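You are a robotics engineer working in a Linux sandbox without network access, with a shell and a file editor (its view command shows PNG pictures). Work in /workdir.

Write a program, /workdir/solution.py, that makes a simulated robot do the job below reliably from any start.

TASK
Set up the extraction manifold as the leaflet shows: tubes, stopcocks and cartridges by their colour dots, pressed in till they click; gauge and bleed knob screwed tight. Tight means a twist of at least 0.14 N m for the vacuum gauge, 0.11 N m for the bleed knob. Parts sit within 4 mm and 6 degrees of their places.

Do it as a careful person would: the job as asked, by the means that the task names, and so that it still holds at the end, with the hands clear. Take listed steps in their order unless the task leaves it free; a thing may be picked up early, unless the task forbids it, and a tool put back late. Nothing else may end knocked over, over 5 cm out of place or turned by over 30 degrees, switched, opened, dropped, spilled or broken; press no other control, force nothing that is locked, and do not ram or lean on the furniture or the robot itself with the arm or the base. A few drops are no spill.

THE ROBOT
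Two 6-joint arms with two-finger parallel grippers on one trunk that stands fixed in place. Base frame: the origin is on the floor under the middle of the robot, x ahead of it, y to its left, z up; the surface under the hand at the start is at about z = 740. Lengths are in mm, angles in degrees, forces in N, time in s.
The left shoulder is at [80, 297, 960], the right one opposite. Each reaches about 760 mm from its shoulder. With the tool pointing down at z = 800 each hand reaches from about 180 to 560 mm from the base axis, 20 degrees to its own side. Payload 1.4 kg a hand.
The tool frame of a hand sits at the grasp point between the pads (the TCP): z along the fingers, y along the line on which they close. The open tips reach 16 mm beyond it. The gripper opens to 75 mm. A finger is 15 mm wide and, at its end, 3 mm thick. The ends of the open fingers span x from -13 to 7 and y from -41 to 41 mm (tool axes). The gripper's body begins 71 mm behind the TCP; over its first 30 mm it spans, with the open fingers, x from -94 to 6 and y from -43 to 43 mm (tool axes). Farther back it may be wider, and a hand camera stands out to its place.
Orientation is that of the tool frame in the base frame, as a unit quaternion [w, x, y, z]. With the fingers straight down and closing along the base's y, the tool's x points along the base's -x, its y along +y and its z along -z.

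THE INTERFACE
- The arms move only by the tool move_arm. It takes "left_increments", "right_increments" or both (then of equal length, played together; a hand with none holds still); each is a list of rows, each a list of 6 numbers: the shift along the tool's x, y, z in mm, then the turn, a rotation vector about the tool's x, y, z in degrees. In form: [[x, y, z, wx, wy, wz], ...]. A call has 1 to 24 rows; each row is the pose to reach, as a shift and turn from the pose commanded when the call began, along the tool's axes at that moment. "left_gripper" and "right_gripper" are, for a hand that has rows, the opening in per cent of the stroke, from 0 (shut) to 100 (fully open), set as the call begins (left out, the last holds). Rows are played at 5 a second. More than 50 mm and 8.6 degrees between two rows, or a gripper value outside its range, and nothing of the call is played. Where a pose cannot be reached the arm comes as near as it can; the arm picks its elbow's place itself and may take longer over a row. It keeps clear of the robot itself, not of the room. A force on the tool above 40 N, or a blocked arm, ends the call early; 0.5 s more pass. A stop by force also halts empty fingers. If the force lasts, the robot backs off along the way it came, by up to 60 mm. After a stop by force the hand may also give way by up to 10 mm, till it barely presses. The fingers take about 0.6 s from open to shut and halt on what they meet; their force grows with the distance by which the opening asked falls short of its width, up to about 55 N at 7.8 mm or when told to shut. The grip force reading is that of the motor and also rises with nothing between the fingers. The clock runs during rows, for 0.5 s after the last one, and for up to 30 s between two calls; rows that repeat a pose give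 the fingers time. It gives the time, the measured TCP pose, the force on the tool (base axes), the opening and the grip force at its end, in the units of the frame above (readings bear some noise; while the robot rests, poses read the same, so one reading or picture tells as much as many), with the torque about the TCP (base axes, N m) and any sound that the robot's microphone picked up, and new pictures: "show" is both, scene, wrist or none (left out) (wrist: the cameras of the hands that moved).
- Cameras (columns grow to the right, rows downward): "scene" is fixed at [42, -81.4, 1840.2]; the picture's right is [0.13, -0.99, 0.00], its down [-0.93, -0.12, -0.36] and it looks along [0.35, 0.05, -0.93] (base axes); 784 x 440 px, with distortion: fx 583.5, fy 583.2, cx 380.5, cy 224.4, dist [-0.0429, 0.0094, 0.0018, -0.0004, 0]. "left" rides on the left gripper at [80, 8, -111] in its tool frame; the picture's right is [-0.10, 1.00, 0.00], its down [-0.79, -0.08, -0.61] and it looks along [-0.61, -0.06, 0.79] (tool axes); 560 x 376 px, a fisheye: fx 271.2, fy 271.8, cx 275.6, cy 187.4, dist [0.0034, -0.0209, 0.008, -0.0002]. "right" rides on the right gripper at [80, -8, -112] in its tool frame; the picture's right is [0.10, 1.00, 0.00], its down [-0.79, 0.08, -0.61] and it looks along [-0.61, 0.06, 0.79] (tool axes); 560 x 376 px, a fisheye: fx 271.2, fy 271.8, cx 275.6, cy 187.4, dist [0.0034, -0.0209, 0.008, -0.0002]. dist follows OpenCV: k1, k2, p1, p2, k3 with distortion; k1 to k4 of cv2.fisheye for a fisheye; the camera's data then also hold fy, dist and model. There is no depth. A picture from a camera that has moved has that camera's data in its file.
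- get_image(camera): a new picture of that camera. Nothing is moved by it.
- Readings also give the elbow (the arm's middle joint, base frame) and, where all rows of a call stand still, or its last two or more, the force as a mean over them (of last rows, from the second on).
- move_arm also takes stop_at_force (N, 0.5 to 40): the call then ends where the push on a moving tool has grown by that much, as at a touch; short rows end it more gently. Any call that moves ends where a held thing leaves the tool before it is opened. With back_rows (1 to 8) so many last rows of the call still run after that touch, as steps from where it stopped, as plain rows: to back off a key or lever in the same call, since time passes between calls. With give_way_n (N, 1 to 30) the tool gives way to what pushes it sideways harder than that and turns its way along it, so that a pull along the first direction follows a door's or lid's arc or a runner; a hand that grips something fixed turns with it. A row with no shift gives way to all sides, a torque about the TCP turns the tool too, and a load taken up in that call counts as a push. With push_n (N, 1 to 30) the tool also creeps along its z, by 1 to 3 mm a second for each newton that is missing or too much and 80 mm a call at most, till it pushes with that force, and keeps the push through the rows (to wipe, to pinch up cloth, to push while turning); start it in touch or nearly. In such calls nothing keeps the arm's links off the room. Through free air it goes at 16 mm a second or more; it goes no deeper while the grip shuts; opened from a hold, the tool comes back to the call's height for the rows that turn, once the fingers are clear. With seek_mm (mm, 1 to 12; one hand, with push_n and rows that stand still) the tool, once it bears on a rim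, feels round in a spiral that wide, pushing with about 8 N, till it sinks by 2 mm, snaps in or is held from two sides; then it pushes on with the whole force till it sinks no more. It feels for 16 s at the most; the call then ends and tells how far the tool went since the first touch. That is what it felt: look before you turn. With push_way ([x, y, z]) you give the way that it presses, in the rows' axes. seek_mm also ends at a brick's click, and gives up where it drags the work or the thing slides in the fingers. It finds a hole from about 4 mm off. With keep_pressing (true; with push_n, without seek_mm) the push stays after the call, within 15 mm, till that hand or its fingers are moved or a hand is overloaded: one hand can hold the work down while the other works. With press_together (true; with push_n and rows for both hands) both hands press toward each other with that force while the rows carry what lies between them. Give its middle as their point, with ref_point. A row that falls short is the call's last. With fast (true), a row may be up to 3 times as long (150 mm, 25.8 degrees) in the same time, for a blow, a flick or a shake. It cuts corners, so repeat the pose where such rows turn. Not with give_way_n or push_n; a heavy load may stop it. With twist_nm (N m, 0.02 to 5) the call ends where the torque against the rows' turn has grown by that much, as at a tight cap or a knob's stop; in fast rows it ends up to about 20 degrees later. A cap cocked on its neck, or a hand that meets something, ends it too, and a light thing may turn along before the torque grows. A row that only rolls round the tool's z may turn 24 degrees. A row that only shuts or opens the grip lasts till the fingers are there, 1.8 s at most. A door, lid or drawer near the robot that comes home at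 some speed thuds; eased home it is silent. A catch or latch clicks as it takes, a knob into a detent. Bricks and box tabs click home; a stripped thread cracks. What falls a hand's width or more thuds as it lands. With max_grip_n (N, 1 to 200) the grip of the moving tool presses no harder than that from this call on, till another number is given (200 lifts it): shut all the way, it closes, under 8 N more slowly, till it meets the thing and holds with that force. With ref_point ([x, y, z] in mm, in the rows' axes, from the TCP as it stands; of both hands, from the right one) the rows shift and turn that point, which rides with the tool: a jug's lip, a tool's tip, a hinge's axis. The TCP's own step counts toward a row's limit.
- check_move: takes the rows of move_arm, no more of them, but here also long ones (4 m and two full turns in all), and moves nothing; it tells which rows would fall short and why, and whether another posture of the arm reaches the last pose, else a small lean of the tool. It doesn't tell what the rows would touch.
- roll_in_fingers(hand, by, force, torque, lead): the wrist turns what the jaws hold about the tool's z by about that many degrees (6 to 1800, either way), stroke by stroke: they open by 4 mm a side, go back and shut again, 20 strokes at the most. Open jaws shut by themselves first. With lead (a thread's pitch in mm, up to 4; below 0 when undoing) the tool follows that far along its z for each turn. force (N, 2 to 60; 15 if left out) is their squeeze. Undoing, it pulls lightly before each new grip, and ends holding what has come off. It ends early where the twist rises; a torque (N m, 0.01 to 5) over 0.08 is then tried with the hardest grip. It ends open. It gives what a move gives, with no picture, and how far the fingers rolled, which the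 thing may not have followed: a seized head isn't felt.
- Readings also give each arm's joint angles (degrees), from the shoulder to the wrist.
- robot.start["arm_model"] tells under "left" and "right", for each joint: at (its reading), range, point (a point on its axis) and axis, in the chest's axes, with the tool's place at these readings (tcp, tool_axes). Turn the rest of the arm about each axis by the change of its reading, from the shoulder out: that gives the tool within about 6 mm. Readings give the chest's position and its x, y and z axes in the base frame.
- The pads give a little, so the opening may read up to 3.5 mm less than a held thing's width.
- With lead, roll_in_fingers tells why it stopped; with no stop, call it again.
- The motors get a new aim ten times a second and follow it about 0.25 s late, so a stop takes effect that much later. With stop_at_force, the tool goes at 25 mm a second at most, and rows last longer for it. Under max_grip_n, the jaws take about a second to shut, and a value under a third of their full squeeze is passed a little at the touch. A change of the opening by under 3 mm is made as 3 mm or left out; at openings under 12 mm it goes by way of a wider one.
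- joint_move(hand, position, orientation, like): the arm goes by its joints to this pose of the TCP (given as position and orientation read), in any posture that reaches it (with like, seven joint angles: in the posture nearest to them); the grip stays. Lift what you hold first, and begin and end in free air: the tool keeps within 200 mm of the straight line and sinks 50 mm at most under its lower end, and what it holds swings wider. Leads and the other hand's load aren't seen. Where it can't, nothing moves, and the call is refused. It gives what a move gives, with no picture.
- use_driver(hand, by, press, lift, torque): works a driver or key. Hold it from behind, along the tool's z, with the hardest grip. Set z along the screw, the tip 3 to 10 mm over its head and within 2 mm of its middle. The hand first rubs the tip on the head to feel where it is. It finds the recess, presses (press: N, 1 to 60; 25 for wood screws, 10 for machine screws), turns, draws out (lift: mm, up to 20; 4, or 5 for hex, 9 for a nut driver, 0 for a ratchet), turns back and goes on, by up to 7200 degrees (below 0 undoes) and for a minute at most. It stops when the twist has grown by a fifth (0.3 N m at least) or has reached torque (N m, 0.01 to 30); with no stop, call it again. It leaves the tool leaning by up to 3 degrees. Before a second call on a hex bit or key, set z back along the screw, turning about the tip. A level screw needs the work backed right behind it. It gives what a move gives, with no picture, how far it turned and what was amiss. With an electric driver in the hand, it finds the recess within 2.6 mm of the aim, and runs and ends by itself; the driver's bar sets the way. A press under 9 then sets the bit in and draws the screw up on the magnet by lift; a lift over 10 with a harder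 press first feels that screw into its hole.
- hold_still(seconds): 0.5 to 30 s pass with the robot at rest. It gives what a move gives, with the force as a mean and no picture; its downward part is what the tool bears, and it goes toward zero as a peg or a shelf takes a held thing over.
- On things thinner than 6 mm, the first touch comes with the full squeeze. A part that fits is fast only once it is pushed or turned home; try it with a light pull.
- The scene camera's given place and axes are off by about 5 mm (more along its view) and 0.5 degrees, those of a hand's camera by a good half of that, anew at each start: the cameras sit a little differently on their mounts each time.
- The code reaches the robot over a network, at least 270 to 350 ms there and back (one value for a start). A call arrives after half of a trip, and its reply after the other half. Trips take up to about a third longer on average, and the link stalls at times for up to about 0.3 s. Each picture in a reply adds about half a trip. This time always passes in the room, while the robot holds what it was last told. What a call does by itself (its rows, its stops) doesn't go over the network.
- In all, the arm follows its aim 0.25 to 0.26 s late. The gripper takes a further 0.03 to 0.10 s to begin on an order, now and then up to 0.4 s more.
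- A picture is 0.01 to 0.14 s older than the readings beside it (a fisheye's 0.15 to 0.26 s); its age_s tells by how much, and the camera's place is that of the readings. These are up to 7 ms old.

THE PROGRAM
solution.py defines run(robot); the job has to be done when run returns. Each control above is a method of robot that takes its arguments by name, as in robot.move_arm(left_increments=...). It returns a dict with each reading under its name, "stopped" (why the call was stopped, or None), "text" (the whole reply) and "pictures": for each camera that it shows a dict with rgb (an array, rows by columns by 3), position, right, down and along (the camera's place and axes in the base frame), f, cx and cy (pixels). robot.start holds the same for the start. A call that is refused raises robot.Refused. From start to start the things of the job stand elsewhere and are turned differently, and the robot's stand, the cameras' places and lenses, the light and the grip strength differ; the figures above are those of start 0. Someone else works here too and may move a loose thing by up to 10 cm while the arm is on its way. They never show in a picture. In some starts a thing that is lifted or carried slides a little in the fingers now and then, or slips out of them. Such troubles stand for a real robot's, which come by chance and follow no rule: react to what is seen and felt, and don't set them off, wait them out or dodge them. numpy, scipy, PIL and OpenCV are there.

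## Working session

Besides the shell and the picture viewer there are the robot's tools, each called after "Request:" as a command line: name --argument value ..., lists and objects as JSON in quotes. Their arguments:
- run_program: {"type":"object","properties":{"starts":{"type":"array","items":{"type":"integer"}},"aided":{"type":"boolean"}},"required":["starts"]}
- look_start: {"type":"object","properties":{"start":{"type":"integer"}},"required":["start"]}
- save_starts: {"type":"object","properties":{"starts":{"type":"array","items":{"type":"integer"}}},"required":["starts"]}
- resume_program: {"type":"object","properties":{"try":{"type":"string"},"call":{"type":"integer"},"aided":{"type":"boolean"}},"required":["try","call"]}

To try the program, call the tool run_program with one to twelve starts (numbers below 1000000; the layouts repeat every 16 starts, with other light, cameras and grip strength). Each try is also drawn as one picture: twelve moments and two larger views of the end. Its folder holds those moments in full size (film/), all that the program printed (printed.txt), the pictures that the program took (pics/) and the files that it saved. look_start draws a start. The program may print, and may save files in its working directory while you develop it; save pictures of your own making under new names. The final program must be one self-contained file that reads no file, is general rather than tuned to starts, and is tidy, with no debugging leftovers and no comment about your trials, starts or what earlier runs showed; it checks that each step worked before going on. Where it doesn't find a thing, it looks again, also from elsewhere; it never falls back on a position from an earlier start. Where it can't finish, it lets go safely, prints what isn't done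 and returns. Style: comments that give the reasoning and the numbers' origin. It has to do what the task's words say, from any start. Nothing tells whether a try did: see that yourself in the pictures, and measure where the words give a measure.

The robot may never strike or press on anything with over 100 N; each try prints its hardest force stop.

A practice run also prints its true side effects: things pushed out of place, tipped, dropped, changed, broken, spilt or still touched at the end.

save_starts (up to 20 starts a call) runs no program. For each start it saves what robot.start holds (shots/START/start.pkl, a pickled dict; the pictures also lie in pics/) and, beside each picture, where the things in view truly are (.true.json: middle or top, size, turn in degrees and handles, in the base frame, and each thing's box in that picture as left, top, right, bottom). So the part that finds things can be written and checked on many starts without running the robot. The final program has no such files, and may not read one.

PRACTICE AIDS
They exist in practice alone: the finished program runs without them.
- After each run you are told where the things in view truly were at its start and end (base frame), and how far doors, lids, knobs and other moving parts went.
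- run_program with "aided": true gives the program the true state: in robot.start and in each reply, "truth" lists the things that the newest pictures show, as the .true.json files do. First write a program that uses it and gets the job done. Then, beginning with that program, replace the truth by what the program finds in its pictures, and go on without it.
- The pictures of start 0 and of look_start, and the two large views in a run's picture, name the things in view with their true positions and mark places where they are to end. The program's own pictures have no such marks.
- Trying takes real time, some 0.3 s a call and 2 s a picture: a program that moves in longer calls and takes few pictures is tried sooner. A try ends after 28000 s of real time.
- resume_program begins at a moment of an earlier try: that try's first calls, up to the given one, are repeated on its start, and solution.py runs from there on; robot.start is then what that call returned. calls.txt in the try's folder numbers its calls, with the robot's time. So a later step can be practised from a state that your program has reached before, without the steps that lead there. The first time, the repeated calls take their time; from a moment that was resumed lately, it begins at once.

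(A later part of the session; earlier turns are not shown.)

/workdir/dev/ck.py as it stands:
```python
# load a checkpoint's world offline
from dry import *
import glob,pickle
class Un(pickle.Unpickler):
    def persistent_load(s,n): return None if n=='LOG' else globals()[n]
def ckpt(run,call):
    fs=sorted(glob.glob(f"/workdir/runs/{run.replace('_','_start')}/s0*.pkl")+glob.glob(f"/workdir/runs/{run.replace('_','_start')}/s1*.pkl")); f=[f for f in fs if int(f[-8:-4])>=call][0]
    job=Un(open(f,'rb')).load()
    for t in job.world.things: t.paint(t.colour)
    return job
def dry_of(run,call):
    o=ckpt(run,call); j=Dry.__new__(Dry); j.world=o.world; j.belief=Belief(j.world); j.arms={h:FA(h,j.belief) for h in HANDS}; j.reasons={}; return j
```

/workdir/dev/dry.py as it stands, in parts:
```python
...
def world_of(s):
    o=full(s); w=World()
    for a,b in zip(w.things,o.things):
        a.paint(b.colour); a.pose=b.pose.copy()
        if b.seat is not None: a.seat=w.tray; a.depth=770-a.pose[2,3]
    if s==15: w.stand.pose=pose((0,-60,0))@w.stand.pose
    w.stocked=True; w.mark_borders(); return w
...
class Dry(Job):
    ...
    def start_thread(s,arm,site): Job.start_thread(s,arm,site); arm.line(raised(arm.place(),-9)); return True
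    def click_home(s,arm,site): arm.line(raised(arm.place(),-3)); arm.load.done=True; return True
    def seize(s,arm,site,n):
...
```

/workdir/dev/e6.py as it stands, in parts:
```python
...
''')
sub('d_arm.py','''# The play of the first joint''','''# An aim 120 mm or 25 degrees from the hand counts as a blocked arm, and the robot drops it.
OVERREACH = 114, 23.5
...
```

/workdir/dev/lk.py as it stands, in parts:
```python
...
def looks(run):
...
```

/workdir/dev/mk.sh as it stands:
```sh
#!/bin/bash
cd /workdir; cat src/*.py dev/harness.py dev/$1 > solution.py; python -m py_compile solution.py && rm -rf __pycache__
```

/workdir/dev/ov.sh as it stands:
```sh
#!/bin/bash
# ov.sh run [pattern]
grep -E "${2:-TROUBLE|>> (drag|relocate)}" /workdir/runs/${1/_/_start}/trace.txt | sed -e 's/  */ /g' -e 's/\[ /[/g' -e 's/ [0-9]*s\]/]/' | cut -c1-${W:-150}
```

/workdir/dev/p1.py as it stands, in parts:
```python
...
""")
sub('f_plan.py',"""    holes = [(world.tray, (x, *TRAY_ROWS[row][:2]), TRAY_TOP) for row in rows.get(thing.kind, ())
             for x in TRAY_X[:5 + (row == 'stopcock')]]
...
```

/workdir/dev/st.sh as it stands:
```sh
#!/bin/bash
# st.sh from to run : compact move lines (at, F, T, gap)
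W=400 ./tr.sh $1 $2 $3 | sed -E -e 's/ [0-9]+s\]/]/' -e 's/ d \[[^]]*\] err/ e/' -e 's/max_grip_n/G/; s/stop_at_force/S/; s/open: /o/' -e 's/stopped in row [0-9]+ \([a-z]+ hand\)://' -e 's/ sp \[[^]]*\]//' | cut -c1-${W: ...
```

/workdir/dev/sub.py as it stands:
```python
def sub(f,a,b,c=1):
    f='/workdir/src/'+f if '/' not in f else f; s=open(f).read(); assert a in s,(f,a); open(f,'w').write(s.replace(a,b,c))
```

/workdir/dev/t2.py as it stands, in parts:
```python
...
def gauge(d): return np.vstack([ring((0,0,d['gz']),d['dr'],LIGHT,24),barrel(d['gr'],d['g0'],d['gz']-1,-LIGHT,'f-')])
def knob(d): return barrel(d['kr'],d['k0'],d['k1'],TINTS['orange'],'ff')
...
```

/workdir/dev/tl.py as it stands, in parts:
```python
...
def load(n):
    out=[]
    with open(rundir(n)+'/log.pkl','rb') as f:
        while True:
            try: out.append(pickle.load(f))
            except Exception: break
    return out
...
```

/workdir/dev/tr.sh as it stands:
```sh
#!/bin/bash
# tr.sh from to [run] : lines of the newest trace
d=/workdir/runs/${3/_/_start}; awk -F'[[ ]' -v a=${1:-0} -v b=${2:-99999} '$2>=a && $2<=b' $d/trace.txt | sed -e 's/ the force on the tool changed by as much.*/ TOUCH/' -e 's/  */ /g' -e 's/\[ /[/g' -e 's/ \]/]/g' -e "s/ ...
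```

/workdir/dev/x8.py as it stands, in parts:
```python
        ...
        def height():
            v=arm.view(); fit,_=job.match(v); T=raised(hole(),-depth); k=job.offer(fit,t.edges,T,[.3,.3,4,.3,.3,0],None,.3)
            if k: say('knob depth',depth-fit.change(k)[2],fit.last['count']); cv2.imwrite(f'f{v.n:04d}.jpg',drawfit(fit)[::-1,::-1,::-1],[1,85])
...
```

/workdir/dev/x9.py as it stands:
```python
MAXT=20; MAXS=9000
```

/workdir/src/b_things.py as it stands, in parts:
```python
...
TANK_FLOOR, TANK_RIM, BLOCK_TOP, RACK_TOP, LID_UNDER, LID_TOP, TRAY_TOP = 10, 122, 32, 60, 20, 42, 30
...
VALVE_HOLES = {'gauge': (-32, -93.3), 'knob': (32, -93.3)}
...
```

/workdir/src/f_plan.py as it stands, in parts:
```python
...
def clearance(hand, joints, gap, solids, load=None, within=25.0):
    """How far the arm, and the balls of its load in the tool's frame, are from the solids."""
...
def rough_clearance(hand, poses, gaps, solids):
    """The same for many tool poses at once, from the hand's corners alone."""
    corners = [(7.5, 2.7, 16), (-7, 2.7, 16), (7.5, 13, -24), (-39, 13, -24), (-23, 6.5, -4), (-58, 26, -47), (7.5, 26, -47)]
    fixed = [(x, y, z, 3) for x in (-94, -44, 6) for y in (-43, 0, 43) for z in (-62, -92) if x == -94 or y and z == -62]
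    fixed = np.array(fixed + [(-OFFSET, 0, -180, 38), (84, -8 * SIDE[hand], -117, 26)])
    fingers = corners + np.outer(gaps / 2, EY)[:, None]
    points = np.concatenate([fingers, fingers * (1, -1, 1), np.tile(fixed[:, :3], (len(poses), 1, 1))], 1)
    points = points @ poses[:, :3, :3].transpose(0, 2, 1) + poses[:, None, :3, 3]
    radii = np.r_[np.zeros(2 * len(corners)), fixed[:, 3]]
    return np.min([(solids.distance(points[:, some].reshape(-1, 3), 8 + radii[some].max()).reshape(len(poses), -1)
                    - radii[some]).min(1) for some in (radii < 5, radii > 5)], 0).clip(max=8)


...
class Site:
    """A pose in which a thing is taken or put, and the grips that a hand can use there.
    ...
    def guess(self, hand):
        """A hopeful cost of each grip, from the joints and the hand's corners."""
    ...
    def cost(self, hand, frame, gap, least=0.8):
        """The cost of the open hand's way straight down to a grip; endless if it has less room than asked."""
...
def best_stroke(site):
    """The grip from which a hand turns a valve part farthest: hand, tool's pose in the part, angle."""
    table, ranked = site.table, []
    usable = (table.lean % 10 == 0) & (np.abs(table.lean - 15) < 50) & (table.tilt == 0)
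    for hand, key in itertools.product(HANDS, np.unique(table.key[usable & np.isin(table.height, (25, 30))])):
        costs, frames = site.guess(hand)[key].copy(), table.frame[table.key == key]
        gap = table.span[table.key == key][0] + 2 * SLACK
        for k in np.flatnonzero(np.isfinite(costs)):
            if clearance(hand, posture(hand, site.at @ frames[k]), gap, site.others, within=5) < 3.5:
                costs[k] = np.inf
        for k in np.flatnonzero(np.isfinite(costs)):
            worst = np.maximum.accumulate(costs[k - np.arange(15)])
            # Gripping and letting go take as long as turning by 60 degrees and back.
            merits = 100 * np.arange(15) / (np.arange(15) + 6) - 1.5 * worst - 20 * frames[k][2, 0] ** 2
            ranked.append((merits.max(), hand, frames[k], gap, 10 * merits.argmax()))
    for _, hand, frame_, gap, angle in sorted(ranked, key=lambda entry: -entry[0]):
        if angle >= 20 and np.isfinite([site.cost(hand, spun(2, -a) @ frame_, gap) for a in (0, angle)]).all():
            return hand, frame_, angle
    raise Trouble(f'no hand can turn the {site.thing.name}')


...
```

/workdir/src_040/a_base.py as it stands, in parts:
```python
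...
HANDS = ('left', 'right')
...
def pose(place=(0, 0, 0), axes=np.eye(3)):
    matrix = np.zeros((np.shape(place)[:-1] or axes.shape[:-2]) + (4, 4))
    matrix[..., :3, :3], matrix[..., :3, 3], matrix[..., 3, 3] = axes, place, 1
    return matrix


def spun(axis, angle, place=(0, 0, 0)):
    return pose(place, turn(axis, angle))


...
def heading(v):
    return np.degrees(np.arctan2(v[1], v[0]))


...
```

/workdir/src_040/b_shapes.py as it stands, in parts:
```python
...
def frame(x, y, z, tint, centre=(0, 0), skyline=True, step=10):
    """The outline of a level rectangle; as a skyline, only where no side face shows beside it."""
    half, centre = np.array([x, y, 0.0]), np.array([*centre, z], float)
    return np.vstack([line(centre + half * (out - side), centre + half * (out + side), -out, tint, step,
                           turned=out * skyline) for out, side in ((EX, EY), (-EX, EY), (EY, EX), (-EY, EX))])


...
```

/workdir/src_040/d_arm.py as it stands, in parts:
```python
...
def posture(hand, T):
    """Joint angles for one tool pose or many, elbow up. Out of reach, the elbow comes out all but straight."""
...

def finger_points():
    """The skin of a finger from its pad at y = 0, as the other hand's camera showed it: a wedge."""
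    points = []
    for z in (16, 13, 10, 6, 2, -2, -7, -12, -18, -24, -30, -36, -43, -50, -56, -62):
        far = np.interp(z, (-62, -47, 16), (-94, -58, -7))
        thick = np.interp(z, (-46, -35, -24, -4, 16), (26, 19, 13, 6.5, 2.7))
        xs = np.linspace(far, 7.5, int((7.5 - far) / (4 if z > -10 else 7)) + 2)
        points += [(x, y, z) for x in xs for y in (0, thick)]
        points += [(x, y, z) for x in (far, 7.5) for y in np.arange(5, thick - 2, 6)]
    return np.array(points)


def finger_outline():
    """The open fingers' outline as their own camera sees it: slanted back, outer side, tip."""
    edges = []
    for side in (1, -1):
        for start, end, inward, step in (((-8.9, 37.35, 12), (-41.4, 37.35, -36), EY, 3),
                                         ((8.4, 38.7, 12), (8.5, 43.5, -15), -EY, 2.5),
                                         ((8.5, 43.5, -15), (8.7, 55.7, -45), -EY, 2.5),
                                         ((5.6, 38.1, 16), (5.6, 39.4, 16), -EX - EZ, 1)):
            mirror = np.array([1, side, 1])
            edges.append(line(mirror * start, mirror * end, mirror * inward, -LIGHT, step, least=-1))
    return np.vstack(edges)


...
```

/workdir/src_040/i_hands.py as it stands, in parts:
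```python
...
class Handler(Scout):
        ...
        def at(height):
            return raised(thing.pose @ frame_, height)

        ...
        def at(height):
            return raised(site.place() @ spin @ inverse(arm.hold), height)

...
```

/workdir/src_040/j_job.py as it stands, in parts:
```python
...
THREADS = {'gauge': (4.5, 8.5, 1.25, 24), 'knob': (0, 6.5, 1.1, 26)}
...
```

```bash
cd /workdir/dev; sed -i 's/^    def click_home(s,arm,site)/    def touch_down(s,arm,site,aim): arm.line(raised(aim,3)); return True\n&/; s/^VERB=1/VERB=0/' dry.py; cat > p2.py <<'EOF'
from sub import sub
sub('d_arm.py',"far = np.interp(z, (-62, -47, 16), (-94, -58, -7))","far = np.interp(z, (-62, -43, -30, 16), (-94, -64, -45, -7))")
sub('f_plan.py',"(-58, 26, -47), (7.5, 26, -47)]","(-64, 24, -43), (7.5, 26, -47)]")
EOF
python p2.py; export OMP_NUM_THREADS=1; (python dry.py 0 1 2 3 4 5 6 7 > a.txt 2>&1 & python dry.py 8 9 10 11 12 13 14 15 > b.txt 2>&1; wait); cat a.txt b.txt | sed 's/ | / |/g' | cut -c1-520
```

```text
0 gau:r30h30 screw:r80@40 kno:r30h22 screw:r120@40 |rac:r20 |tub:l40 tub:r35 tub:l40 tub:l25 tub:l15 |car:l70h68(16)>tray drag:rhookx0L25t0[-129.   18.] lid:r10 |plu:r10 sto:r30 sto:r45 sto:r20 sto:l25 sto:l20 |car:l50h45 car:l45h45 car:l40h45 car:l35h45 car:l35h45 |[33s 360 calls 2143 rows]
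1 gau:r20h30 screw:l30@-10 kno:r20h25 screw:l20@0 |rac:r15 |tub:l30 tub:r25 tub:l35 tub:r20 tub:l15 |car:l50h58>tray lid:r10 |plu:r5 sto:l15>tray sto:r15 sto:l15>tray sto:r15 sto:r15 sto:l15 sto:l15 |car:l40h45 car:r20h45 car:l30h45 car:l30h45 car:l30h45 |[34s 410 calls 2621 rows]
2 gau:r35h30 screw:l90@40 kno:r-20h22 screw:r110@40 |rac:r20 |tub:l40 tub:l40s20 tub:l45 tub:l30 tub:l25s12 |car:l70h68(15)>tray lid:r30 |plu:r25 sto:r40 sto:l40 sto:r30 sto:l30 sto:l25 |car:l50h45 car:l45h45 car:l45h45 car:l45h45 car:l35h45 |[34s 359 calls 2181 rows]
3 gau:r45t-10h30(24) screw:r90@40 kno:r30h22 screw:r120@40 |rac:r-5>bench[ 430. -405.]^1 rac:r25 |tub:l55s12 tub:l50s20 tub:l55 tub:l35 tub:l45 |car:l-60h58>tray drag:rhookx0L25t0[-130.   11.] lid:r-20 |plu:r20 sto:l60 sto:l50 sto:l45 sto:l40 sto:l35 |car:l60h45 car:l55h45 car:l50h45 car:l45h45 car:l45h45 |[38s 383 calls 2200 rows]
4 gau:l40h30 screw:l100@40 kno:r40h22 screw:r110@40 |rac:r35 |tub:l30 tub:l35s20 tub:l35 tub:l20 tub:l20 |car:l135h45(16)>bench[290.   5.]^0 car:r65h58>tray lid:r-15>bench[ 415. -360.]^1 lid:r40 |plu:r30 sto:l35 sto:l30 sto:l25 sto:l20 sto:l20 |car:l40h45 car:l45h45 car:l35h45 car:l35h45 car:l35h45 |[41s 396 calls 2369 rows]
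5 gau:l40h30 screw:r50@-20 kno:r35h22 screw:r30@0 |rac:r15 |tub:l30 tub:l30s12 tub:l30 tub:l20 tub:l15 |car:l110t13h45(15)>bench[250.  41.]^0 car:l65h58>tray lid:r0 |plu:l35 sto:l35 sto:l30 sto:l25 sto:l20 sto:l20 |car:l40h45 car:l35h45 car:l35h45 car:l35h45 car:l35h45 |[41s 380 calls 2356 rows]
6 gau:r-95h30>bench[280.  44.]^0 gau:l65h30 screw:r90@40 kno:l35h22 screw:r120@40 |rac:r15 |tub:r50 tub:r40 tub:l55 tub:r35 tub:r45 |car:l65h58>tray drag:rpinchx6L39t-12[-249.  -26.] lid:r5 |plu:r10 sto:r25 sto:r30 sto:r20 sto:r40 sto:r20 |car:l60h45 car:r60h45 car:l50h45 car:l45h45 car:l45h45 |[35s 395 calls 2471 rows]
7 gau:r20h30 screw:r40@-30 kno:l35h22 screw:l30@40 |rac:r15 |tub:l35 tub:r25 tub:l35 tub:r20 tub:l15 |car:l65h58(14)>tray lid:r0 |plu:r5 sto:l15>tray sto:r30 sto:l35 sto:r15 sto:l25 sto:l15 |car:l45h45 car:r20h45 car:l35h45 car:l35h45 car:l35h45 |[33s 394 calls 2618 rows]
8 gau:r30h30 screw:r90@40 kno:r-130h18(15)>bench[320. -18.]^0 kno:r55h22 screw:r120@40 |rac:r25 |tub:r60s12 tub:r45 tub:l65s12 tub:r40 tub:r55s12 |car:l-55h45>tray lid:r30 |plu:r15 sto:r40 sto:r50 sto:r20 sto:l50 sto:r30 |car:r60h70 car:r60h45 car:l60h45 car:l55h45 car:l50h45 |[33s 376 calls 2313 rows]
9 gau:r30t10h30 screw:r90@40 kno:r45h22 screw:r130@40 |rac:r25 |tub:r40 tub:r40 tub:l50 tub:r20 tub:r35 |car:l60h45>tray drag:rhookx-0L35t0[-180.    9.] lid:r-20 |plu:r15 sto:r25 sto:r35(14) sto:r20 sto:l35 sto:l30 |car:r50h45 car:l50h45 car:l50h45 car:l45h45 car:l40h45 |[28s 377 calls 2293 rows]
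10 gau:l30h30 screw:l100@40 kno:l30h22 screw:r110@40 |rac:r40 |tub:l40 tub:l45s20 tub:l55 tub:l30 tub:l30 |car:l-60h68(18)>tray lid:r45 |plu:r35 sto:l45 sto:l40 sto:l35 sto:l30 sto:l30 |car:l50h45 car:l45h45 car:l45h45 car:l45h45 car:l45h45 |[37s 359 calls 2076 rows]
11 gau:r30h30 screw:l90@40 kno:r30h22 screw:r120@40 |rac:r40 |tub:l45s12 tub:l45s20 tub:l50 tub:l30 tub:l45 |car:l105h68(22)>bench[380. 355.]^0 car:l65h58>tray drag:rhookx-0L45t0[-197.  -35.] lid:r0>bench[340.   0.]^1 lid:l55 |plu:r30 sto:l50 sto:l45 sto:l40 sto:l35 sto:l30 |car:l50h45 car:l50h45 car:l45h45 car:l45h45 car:l45h45 |[40s 403 calls 2355 rows]
12 gau:r30h30 screw:r100@50 kno:r140h18>bench[284.  12.]^0 kno:l50h25 screw:r120@40 |rac:r20 |tub:l45s12 tub:r50 tub:l40 tub:l30 tub:l25s12 |car:l-55h45(14)>tray drag:rpinchx-0L0t-12[  24. -168.] drag:rhookx-0L30t0[-158.  -22.] lid:r10 |plu:r35 sto:r35 sto:r40 sto:r25 sto:r45 sto:r30 |car:l55h45 car:l50h45 car:l45h45 car:l40h45 car:l35h45 |[38s 403 calls 2520 rows]
13 gau:l20h30 screw:l90@40 kno:r25h22 screw:r110@40 |rac:r40 |tub:l20 tub:l10 tub:l30 tub:l20 tub:l10 |car:l70h58(23)>tray lid:r35 |plu:l20 sto:l20 sto:l20 sto:l20 sto:l20 sto:l20 |car:l25h45 car:l35h45 car:l35h45 car:l35h45 car:l35h45 |[33s 358 calls 2082 rows]
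14 gau:r30h30 screw:r90@40 kno:r50h22 screw:r120@40 |rac:r25 |tub:l45s12 tub:l45s20 tub:l45 tub:l30 tub:l25s12 |car:l-90h45>bench[370. 326.]^0 car:l50h45>tray drag:rhookx-0L50t0[-201.  112.] lid:r-15 |plu:r20 sto:r50 sto:l45 sto:r30 sto:l35 sto:l25 |car:l55h45 car:l50h45 car:l45h45 car:l45h45 car:l35h45 |[40s 389 calls 2339 rows]
15 gau:l20h30 screw:r20@-10 kno:r-5h22 screw:r20@0 |rac:r10 |tub:r25 tub:r5 tub:l35 tub:r20 tub:r25 |car:l-55h45(14)>tray lid:r10 |plu:r-5 sto:r15 sto:l15>tray sto:r15 sto:r10 sto:l30 sto:r15 |car:r30h45 car:r20h45 car:r20h45 car:r15h45 car:l30h45 |[36s 382 calls 2504 rows]
```

```bash
cd /workdir/dev; cat lib.py | head -12; cat > t166.py <<'EOF'
from dry import *
import lib
old=len(sys.argv)>1
if old:
    src=open('/workdir/src_040/d_arm.py').read(); i=src.index('def finger_points'); k=src.index('def finger_outline')
    exec(src[i:k],lib.__dict__); lib.FINGER=lib.finger_points()
for n in (1,5,7,15,0):
    w=world_of(n); o=[]
    for t in (w.gauge,w.knob):
        hole=pose((*VALVE_HOLES[t.kind],BLOCK_TOP-THREADS[t.kind][1])); t.seat=w.tank; t.pose=w.tank.pose@hole
        h,f,a=best_stroke(Site(w,t,w.tank,hole)); o.append(f'{h[0]}{a}@{np.degrees(np.arcsin(-f[2,0])):.0f} az{heading(-f[:3,0]):.0f}')
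    print(n,w.tank.pose[:2,3],o)
EOF
export OMP_NUM_THREADS=1; python t166.py old; python t166.py; for r in 040_161 040_159 040_167 039_149; do W=150 ./ov.sh $r "max_grip_n': 2[46]" | awk '{print $0}' | grep -o "T \[[^]]*\]" | awk '{printf "%s ", $4}' | tr -d ']' ; echo; done
```

```text
import glob
for f in sorted(glob.glob('/workdir/src/*.py')): exec(compile(open(f).read(),f,'exec'))
import tl, pickle
from tl import load, pics, montage, survey, truth0, rundir
def tcp(r,hand): return pose(r[hand+'_position'],Rotation.from_quat(np.roll(r[hand+'_orientation'],-1)).as_matrix())
def drawfit(fit,sc=2,im=None):
    p=fit.picture
    if im is None:
        im=p.rgb.copy(); im[p.hidden>0]=im[p.hidden>0]*.6+np.array([60,0,0])
        im=cv2.resize(im,None,fx=sc,fy=sc,interpolation=cv2.INTER_CUBIC)
    for k,it in enumerate(fit.items,1):
        e=fit.visible(k)
1 [406. -88.] ['l30@-10 az-30', 'l20@0 az-40']
5 [408. -94.] ['r50@-20 az-100', 'r30@0 az-120']
7 [ 415. -119.] ['r40@-30 az-110', 'l30@40 az50']
15 [ 392. -179.] ['r20@-10 az-120', 'r20@0 az-130']
0 [471. -85.] ['r80@40 az140', 'r120@40 az170']
1 [406. -88.] ['l30@-10 az-30', 'l20@0 az-40']
5 [408. -94.] ['r50@-20 az-100', 'r30@0 az-120']
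7 [ 415. -119.] ['r40@-30 az-110', 'l30@40 az50']
15 [ 392. -179.] ['r20@-10 az-120', 'r20@0 az-130']
0 [471. -85.] ['r80@40 az140', 'r120@40 az170']
-3 2 4 5 2 9 2 4 4 5 8 7 4 4 2 6 -2 6 4 5 6 4 5 3 5 2 3 1 3 7 1 6 5 8 8 18 30 2 5 4 4 4 -2 5 2 4 0 3 2 8 3 4 3 2 3 2 4 2 -1 7 3 4 5 5 3 5 2 5 3 5 -1 4 6 3 -2 1 4 3 3 4 6 -1 3 2 4 2 2 -2 4 3 4 4 4 1 4 1 2 4 1 5 3 6 1 0 1 2 2 2 1 2 4 -1 5 4 2 4 3 4 3 6 3 2 1 5 5 4 3 2 3 2 7 3 2 5 6 0 6 5 -1 0 7 6 8 4 7 7 22 37 
5 4 4 6 1 1 3 6 6 6 4 5 7 3 5 -2 4 3 5 2 2 5 1 3 4 2 4 6 8 2 5 5 9 4 1 18 -1 8 5 2 15 6 6 5 9 8 3 3 5 2 2 4 7 9 42 5 3 -1 -1 4 5 2 1 5 1 3 3 2 7 6 9 6 3 2 1 4 4 5 1 3 1 7 4 2 1 -2 1 1 6 4 6 5 5 3 2 4 1 0 3 2 3 2 6 3 2 4 1 4 5 5 2 4 3 3 0 5 0 7 1 4 6 3 5 4 7 2 2 2 5 5 1 7 3 -2 0 2 4 3 9 4 3 7 -1 4 6 3 6 5 2 2 6 4 -1 5 2 3 1 2 6 2 4 5 1 7 3 15 36 
4 3 2 5 6 3 -1 6 0 3 1 -4 5 1 4 3 3 3 10 6 1 4 6 4 5 2 29 22 -2 4 -3 3 0 1 4 0 4 2 5 -1 6 2 3 7 2 -1 0 0 1 2 -1 2 1 -4 4 4 -2 -1 4 3 4 6 8 5 5 3 1 3 4 4 2 5 2 4 4 4 6 5 -1 10 4 5 5 3 1 6 3 0 4 1 2 3 1 5 4 5 1 3 3 17 13 15 18 13 17 22 
5 5 4 4 6 3 2 4 0 5 7 2 5 6 4 2 4 4 2 1 20 38 6 4 2 7 6 1 2 5 6 2 3 2 6 4 2 5 5 3 2 6 2 3 4 4 5 4 0 2 7 4 4 4 8 -1 1 4 6 6 8 0 6 6 -3 3 4 5 0 0 2 3 5 3 0 1 5 7 1 2 5 0 7 3 5 2 5 -2 5 6 2 1 1 3 26 44 
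```

```bash
cd /workdir/dev; cat > t167.py <<'EOF'
from dry import *
rng=np.random.default_rng(int(sys.argv[1]))
for n in map(int,sys.argv[1:]):
    w=world_of(n); T0=w.tank.pose; o=[]; g0,k0=w.gauge.pose,w.knob.pose
    for rep in range(8):
        d=rng.normal(0,(3,3,1)); w.tank.pose=pose((d[0],d[1],0))@T0@spun(2,d[2]); w.gauge.pose,w.knob.pose=g0,k0
        for t in (w.gauge,w.knob):
            hole=pose((*VALVE_HOLES[t.kind],BLOCK_TOP-THREADS[t.kind][1])); t.seat=w.tank; t.pose=w.tank.pose@hole
            try: h,f,a=best_stroke(Site(w,t,w.tank,hole)); o.append(f'{h[0]}{a}@{np.degrees(np.arcsin(-f[2,0])):.0f}')
            except Trouble: o.append('NONE')
        o.append('|')
    print(n,' '.join(o),flush=True)
EOF
export OMP_NUM_THREADS=1; python t167.py 1 5 & python t167.py 15 7; wait
```

```text
15 r20@-10 r20@0 | r20@-10 r20@0 | r20@-10 r20@0 | r20@-10 r20@0 | r20@-10 r20@0 | r20@-10 l20@40 | r20@-10 r20@0 | NONE r20@0 |
1 l30@-10 l20@0 | l30@-10 l20@0 | l30@-10 l20@0 | l30@-10 r20@0 | l30@-10 l20@0 | l30@-10 l30@40 | l30@-10 l20@0 | l30@-10 l20@0 |
7 r40@-30 l40@40 | r50@-30 r30@0 | r40@-30 l40@40 | r40@-30 l40@40 | r40@-30 l40@40 | r40@-30 r30@0 | r40@-30 r30@0 | r40@-30 l40@40 |
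5 r40@-20 r30@0 | r50@-20 r30@0 | r50@-20 r30@0 | r50@-20 r30@0 | r50@-20 r30@0 | r50@-20 r30@0 | r50@-20 r30@0 | r50@-20 r30@0 |
```

```bash
cd /workdir/dev; cat > t168.py <<'EOF'
from dry import *
for n in map(int,sys.argv[1:]):
    w=world_of(n)
    for t in (w.gauge,w.knob):
        hole=pose((*VALVE_HOLES[t.kind],BLOCK_TOP-THREADS[t.kind][1])); t.seat=w.tank; t.pose=w.tank.pose@hole
        site=Site(w,t,w.tank,hole); tb=site.table; res=[]
        for hand,key in itertools.product(HANDS,np.unique(tb.key[(tb.tilt==0)&(np.abs(tb.lean-15)<65)])):
            costs,frames=site.guess(hand)[key],tb.frame[tb.key==key]; gap=tb.span[tb.key==key][0]+6
            room=np.array([clearance(hand,posture(hand,site.at@f),gap,site.others,within=9) if np.isfinite(c) else -9 for c,f in zip(costs,frames)])
            best=[max(np.logical_and.accumulate(room[k-np.arange(15)]>=th).sum() for k in range(36))*10-10 for th in (3.5,1.5)]
            i=np.flatnonzero(tb.key==key)[0]
            if best[1]>=20: res.append((best,f'{hand[0]}L{tb.lean[i]:.0f}h{tb.height[i]:.0f}c{tb.cost[i]:.0f}:{best[0]}/{best[1]}'))
        print(n,t.kind,' '.join(r[1] for r in sorted(res,reverse=True)[:22]),flush=True)
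EOF
export OMP_NUM_THREADS=1; python t168.py 1 & python t168.py 15; wait
```

```text
15 gauge rL-10h37c4:30/30 rL-10h34c5:30/30 rL-10h30c3:30/30 rL-10h30c2:30/30 rL-15h37c4:20/30 rL-15h34c5:20/30 rL20h34c3:20/20 rL-20h34c6:20/20 rL-15h30c2:20/20 lL20h34c3:20/20 rL-20h30c4:10/20 rL-15h30c3:10/20
1 gauge rL-20h34c6:40/40 lL-20h30c3:40/40 lL-15h37c4:40/40 lL-15h34c5:40/40 lL-15h30c3:40/40 lL-15h30c2:40/40 rL-20h37c5:30/30 rL-20h30c3:30/30 rL-15h37c4:30/30 rL-15h34c5:30/30 rL-15h30c3:30/30 rL-15h30c2:30/30 rL-10h37c4:30/30 rL-10h34c5:30/30 rL-10h30c3:30/30 rL-10h30c2:30/30 lL-20h37c5:30/30 lL-20h34c6:30/30 lL-10h37c4:30/30 lL-10h34c5:30/30 lL-10h30c3:30/30 lL-10h30c2:30/30
15 knob rL-5h25c3:30/30 rL-5h22c4:30/30 rL0h25c2:20/30 rL0h22c3:20/30 rL0h22c1:20/30 rL0h18c4:20/30 lL45h25c3:20/20 lL40h25c2:20/20 lL40h22c3:20/20 lL40h22c1:20/20 lL35h25c2:20/20 lL35h22c3:20/20 rL-10h25c3:10/40 rL40h25c2:10/20 rL35h25c2:10/20 rL35h22c3:10/20 lL50h25c3:10/20 lL45h22c4:10/20 lL45h22c2:10/20 rL-5h22c2:0/30 rL-5h18c5:0/30 rL35h22c1:0/20
1 knob rL-5h25c3:40/40 rL-5h22c4:40/40 rL35h25c2:30/40 rL35h22c3:30/40 lL35h25c2:30/30 lL35h22c3:30/30 rL40h25c2:20/30 rL0h25c2:20/30 rL0h22c3:20/30 rL0h22c1:20/30 rL0h18c4:20/30 lL5h25c2:20/30 lL5h22c3:20/30 lL5h22c1:20/30 lL5h18c4:20/30 lL40h25c2:20/30 lL40h22c1:20/30 rL40h22c3:20/20 lL45h25c3:20/20 lL40h22c3:20/20 lL0h25c2:20/20 lL0h22c3:20/20
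```

```bash
cd /workdir/dev; cat > p3.py <<'EOF'
from sub import sub
sub('f_plan.py',"""    usable = (table.lean % 10 == 0) & (np.abs(table.lean - 15) < 50) & (table.tilt == 0)
    for hand, key in itertools.product(HANDS, np.unique(table.key[usable & np.isin(table.height, (25, 30))])):
""","""    usable = (np.abs(table.lean - 15) < 50) & (table.tilt == 0) & np.isin(table.height, (25, 30))
    for hand, key in itertools.product(HANDS, np.unique(table.key[usable])):
""")
EOF
python p3.py; export OMP_NUM_THREADS=1; sed -i 's/range(8)/range(16 if n==15 else 5)/' t167.py; time (python t167.py 1 5 0 & python t167.py 15; wait)
```

```text
1 l30@-10 r30@-5 | l30@-10 r40@-5 | l30@-10 r30@-5 | l30@-10 r30@-5 | l30@-10 r40@-5 |
5 r50@-25 r50@-5 | r50@-25 r50@-5 | r50@-25 r50@-5 | r40@-15 r50@-5 | r50@-25 r50@-5 |
15 r20@-10 r30@-5 | r20@-10 r30@-5 | r20@-10 r30@-5 | r20@-15 r30@-5 | r20@-15 r30@-5 | r20@-15 r30@-5 | r30@-15 r30@-5 | NONE r30@-5 | r20@-15 r30@-5 | r30@-10 r30@-5 | r20@-15 r30@-5 | r30@-15 r30@-5 | r20@-15 r30@-5 | r20@-10 r30@-5 | r20@-15 r30@-5 | r20@-15 r30@-5 |
0 l90@45 r120@35 | r80@35 r120@35 | r90@45 r120@35 | l90@45 r120@35 | r90@45 r120@35 |
real	0m15.026s
user	0m27.871s
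sys	0m0.523s
```

```bash
cd /workdir/dev; cat > t169.py <<'EOF'
from lk import *
import os
np.set_printoptions(precision=1,suppress=True)
rng=np.random.default_rng(15); print([rng.normal(0,(3,3,1)) for _ in range(8)][-1])
w=world_of(15); print(w.tank.pose[:3,3],heading(w.tank.pose[:,0]))
for d in sorted(glob.glob('/workdir/runs/0[2-4][0-9]_start*')):
    try:
        if int(d.split('start')[1])%16!=15: continue
        with open(d+'/looks.pkl','rb') as f:
            o=[]
            for k in range(14):
                r=pickle.load(f)
                if 'tank' in r['things']: T=r['things']['tank'][0]; o.append(np.r_[T[:3,3],heading(T[:,0])])
        print(os.path.basename(d),o[0],o[-1])
    except Exception as e: pass
EOF
OMP_NUM_THREADS=1 python t169.py
```

```text
[-4.7  0.6  0.7]
[ 392.1 -179.3  740. ] -91.7491683396222
023_start15 [ 399.4 -177.2  740.6  -91.9] [ 399.2 -176.6  740.7  -91.9]
027_start79 [ 398.4 -177.6  740.4  -92.1] [ 399.1 -178.1  740.5  -92.1]
029_start15 [ 394.9 -176.1  740.6  -92.1] [ 394.3 -174.7  740.8  -91.9]
030_start95 [ 398.  -176.6  740.6  -91.9] [ 398.9 -177.3  740.7  -91.8]
033_start15 [ 395.3 -175.9  740.6  -92.1] [ 394.6 -175.5  740.6  -92. ]
034_start111 [ 395.7 -177.1  740.6  -92. ] [ 395.7 -176.9  740.6  -91.7]
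038_start15 [ 395.2 -175.9  740.6  -92.1] [ 395.3 -175.3  740.8  -92. ]
039_start143 [ 398.  -174.8  740.5  -91.8] [ 399.  -174.4  740.6  -91.8]
040_start159 [ 396.9 -176.5  740.7  -91.9] [ 395.8 -176.1  740.8  -91.8]
```

```bash
cd /workdir/dev; W=170 ./st.sh 198 208 040_160; W=150 ./ov.sh 040_160 "max_grip_n': [234][0-9][,}]" | grep -o "T \[[^]]*\]" | awk '{printf "%s ", $4}' | tr -d ']'; echo; W=170 ./st.sh 378 393 040_164; W=170 ./st.sh 210 213 040_159
```

```text
[198] r 18 e [-1.7 0.4 0.9] 0.6 at [375.2 -124.9 799.5] F [-1.6 -1.1 2.] T [14 -8 -1] gap 24.6 {G: 26, o0.0}
[199] r 18 e [1. 0. 0.2] 0.1 at [382. -134.5 798.7] F [-1.8 -0.4 0.1] T [1 0 2] gap 31.6 {o32.0}
[200] r 18 e [-1.8 -0.3 1.4] 0.4 at [375.1 -125.6 799.6] F [-2.6 -1. 3.2] T [6 -13 3] gap 25.0 {G: 26, o0.0}
[201] r 18 e [0.4 -0.2 -0.3] 0.2 at [381.4 -134.7 797.9] F [0. 1.6 -0.1] T [-4 1 -2] gap 32.0 {o32.0}
[202] r 18 e [-2.3 0.9 0.7] 0.7 at [374.7 -124.4 798.7] F [-2.7 -2. 3.] T [32 -1 18] gap 25.0 {G: 26, o0.0}
[203] r 18 e [-0.3 -0.6 1.6] 0.2 at [380.7 -135.1 799.6] F [-0.1 -0.1 1.] T [3 -1 -1] gap 32.0 {o32.0}
[204] r 18 e [12.2 -6.9 8.2] 5.0 at [388.8 -132.4 806.2] F [0.1 -0.3 -0.9] T [-1 -2 -2] gap 0.0 {G: 26, o0.0}  the held thing left the tool; the commanded pose is now the
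[205] r 1 e [-1.4 1.1 -0.5] 0.4 at [387.5 -131.2 805.7] F [-0.5 -0.6 0.4] T [-1 1 3] gap 32.0 {o32.0}
[205] TROUBLE the fingers slipped off the knob
[205] CHECKPOINT fit_valve knob
[206] r 4 e [-0.4 -1.2 -3.] 0.3 at [386.6 -131.5 833.3] F [-0.1 -0.4 -0.7] T [-5 -6 1] gap 32.0 
[206] CHECKPOINT screw knob
[206] >> screw knob
[207] r 3 e [-0.2 -0.4 -0.3] 0.4 at [376.6 -125.7 827.9] F [-1.2 -1.8 0.3] T [-2 1 3] gap 32.0 {o32.0}
[208] look r d [-1. -0.7 1.3 0.1 0. -0.] rack:63/72 tank:28/70 stand:78/100 leaflet:33/97
6 4 2 5 4 1 4 9 7 6 3 2 2 26 23 4 2 3 2 1 5 0 2 2 4 3 2 2 2 3 -1 3 18 -2 25 19 
[378] l 23 e [-0.1 0.8 -0.5] 0.5 at [374.5 121.1 848.7] F [1. -1.7 0.2] T [-5 1 1] gap 14.5 
[379] l 11 e [-0.7 0.1 -1.4] 0.4 at [280.5 67.6 854.9] F [0.2 -0.2 -0.1] T [2 3 2] gap 14.5 
[380] l 6 e [-0.2 -0.4 0.2] 0.3 at [309.9 36.6 786.6] F [-1.4 -0.4 0.3] T [-2 0 -3] gap 14.5 
[381] look l d [0.1 -0.2 -0.1 0. 0. -0.] tank:26/79 HELD [-0.8 -0. 0.1 0.2 1.9 0.] 16 0.7
[382] l 6 e [-0.2 -0.4 -0.7] 0.6 at [309.8 36.8 766.7] F [-0.9 -0.8 0.8] T [0 -2 0] gap 14.5 
[383] look l d [-0.4 -0.3 -0. 0. 0. 0.] tank:17/94 HELD [-2. 0.2 0.2 0.7 6.9 -0.] 24 0.77
[384] l 9 e [-0.9 -3.3 3.7] 0.4 at [308.5 45.8 758.7] F [-0.7 -0.3 3.4] T [15 5 -3] gap 14.5 {S: 8}  TOUCH
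[385] l 4 e [-0.4 -3. 6.1] 0.4 at [308.8 46.1 758.6] F [0.9 1. 0.4] T [5 3 -2] gap 14.5 {S: 8}  TOUCH
[385] offset [-0.3 -3.1 9.1]
[386] l 4 e [-0.3 -3.2 6.4] 0.4 at [309.5 46.5 758.4] F [-0.2 -0.4 0.] T [0 1 0] gap 14.5 {S: 8}  TOUCH
[386] offset [0.1 -2.7 9.1]
[387] l 4 e [-0.5 -3. 7.2] 0.4 at [309.5 46.9 758.7] F [0. 0.6 -0.7] T [-5 2 0] gap 14.5 {S: 8}  TOUCH
[387] offset [-0.2 -2.3 9.3]
[388] l 7 e [0.4 -2.6 13.4] 0.3 at [309.6 46.4 758.9] F [0.3 -0.2 1.2] T [9 3 3] gap 14.5 {S: 6}  TOUCH
[389] l 7 e [0.6 -3.1 13.4] 0.3 at [309.8 45.9 758.9] F [-0.8 0.2 2.7] T [18 3 -1] gap 14.5 {S: 11}  TOUCH
[389] offset [0.5 -3.3 9.3]
[389] offset [0.5 -3.3 9.3]
[390] l 1 e [0.8 0.5 -0.3] 0.3 at [310.5 46.4 763.4] F [-0.6 0. -1.4] T [1 0 0] gap 14.5 
[390] TROUBLE the purple cartridge lies badly in the hand
[391] l 3 e [-0. 0.4 -0.2] 0.3 at [310.5 46.8 786.4] F [0. 0.2 -0.1] T [-2 -4 1] gap 14.5 
[392] l 6 e [0.3 -0.2 -0.5] 0.5 at [310.9 126.6 796.5] F [0.8 0.9 -0.4] T [-1 -1 2] gap 14.5 
[393] l 4 e [0.1 -0.4 0.6] 0.6 at [297.4 151.2 782.7] F [1.2 -0.4 -0.5] T [-1 2 1] gap 14.5 
[210] l 23 e [2.3 -0.7 -0.7] 0.2 at [239.6 -225.2 978.3] F [0.9 -1.9 0.8] T [3 0 1] gap 75.0 
[211] l 3 e [1.1 0.1 -2.5] 0.2 at [228.6 -229.2 976.1] F [1.4 -1.2 1.5] T [-2 -3 -4] gap 75.0 
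[212] TROUBLE the left arm falls short
[212] >> seize knob@bench[227.5 -234. 740.] right lean20 tilt0 h25
[213] l 7 e [0.2 -2.2 -1.9] 0.2 at [228.4 -232. 923.3] F [0. -0.3 -1.1] T [-1 -2 -1] gap 38.1 
```

```bash
cd /workdir; cp -r src src_041; cd dev; ./mk.sh x9.py
```

```text
(no output)
```

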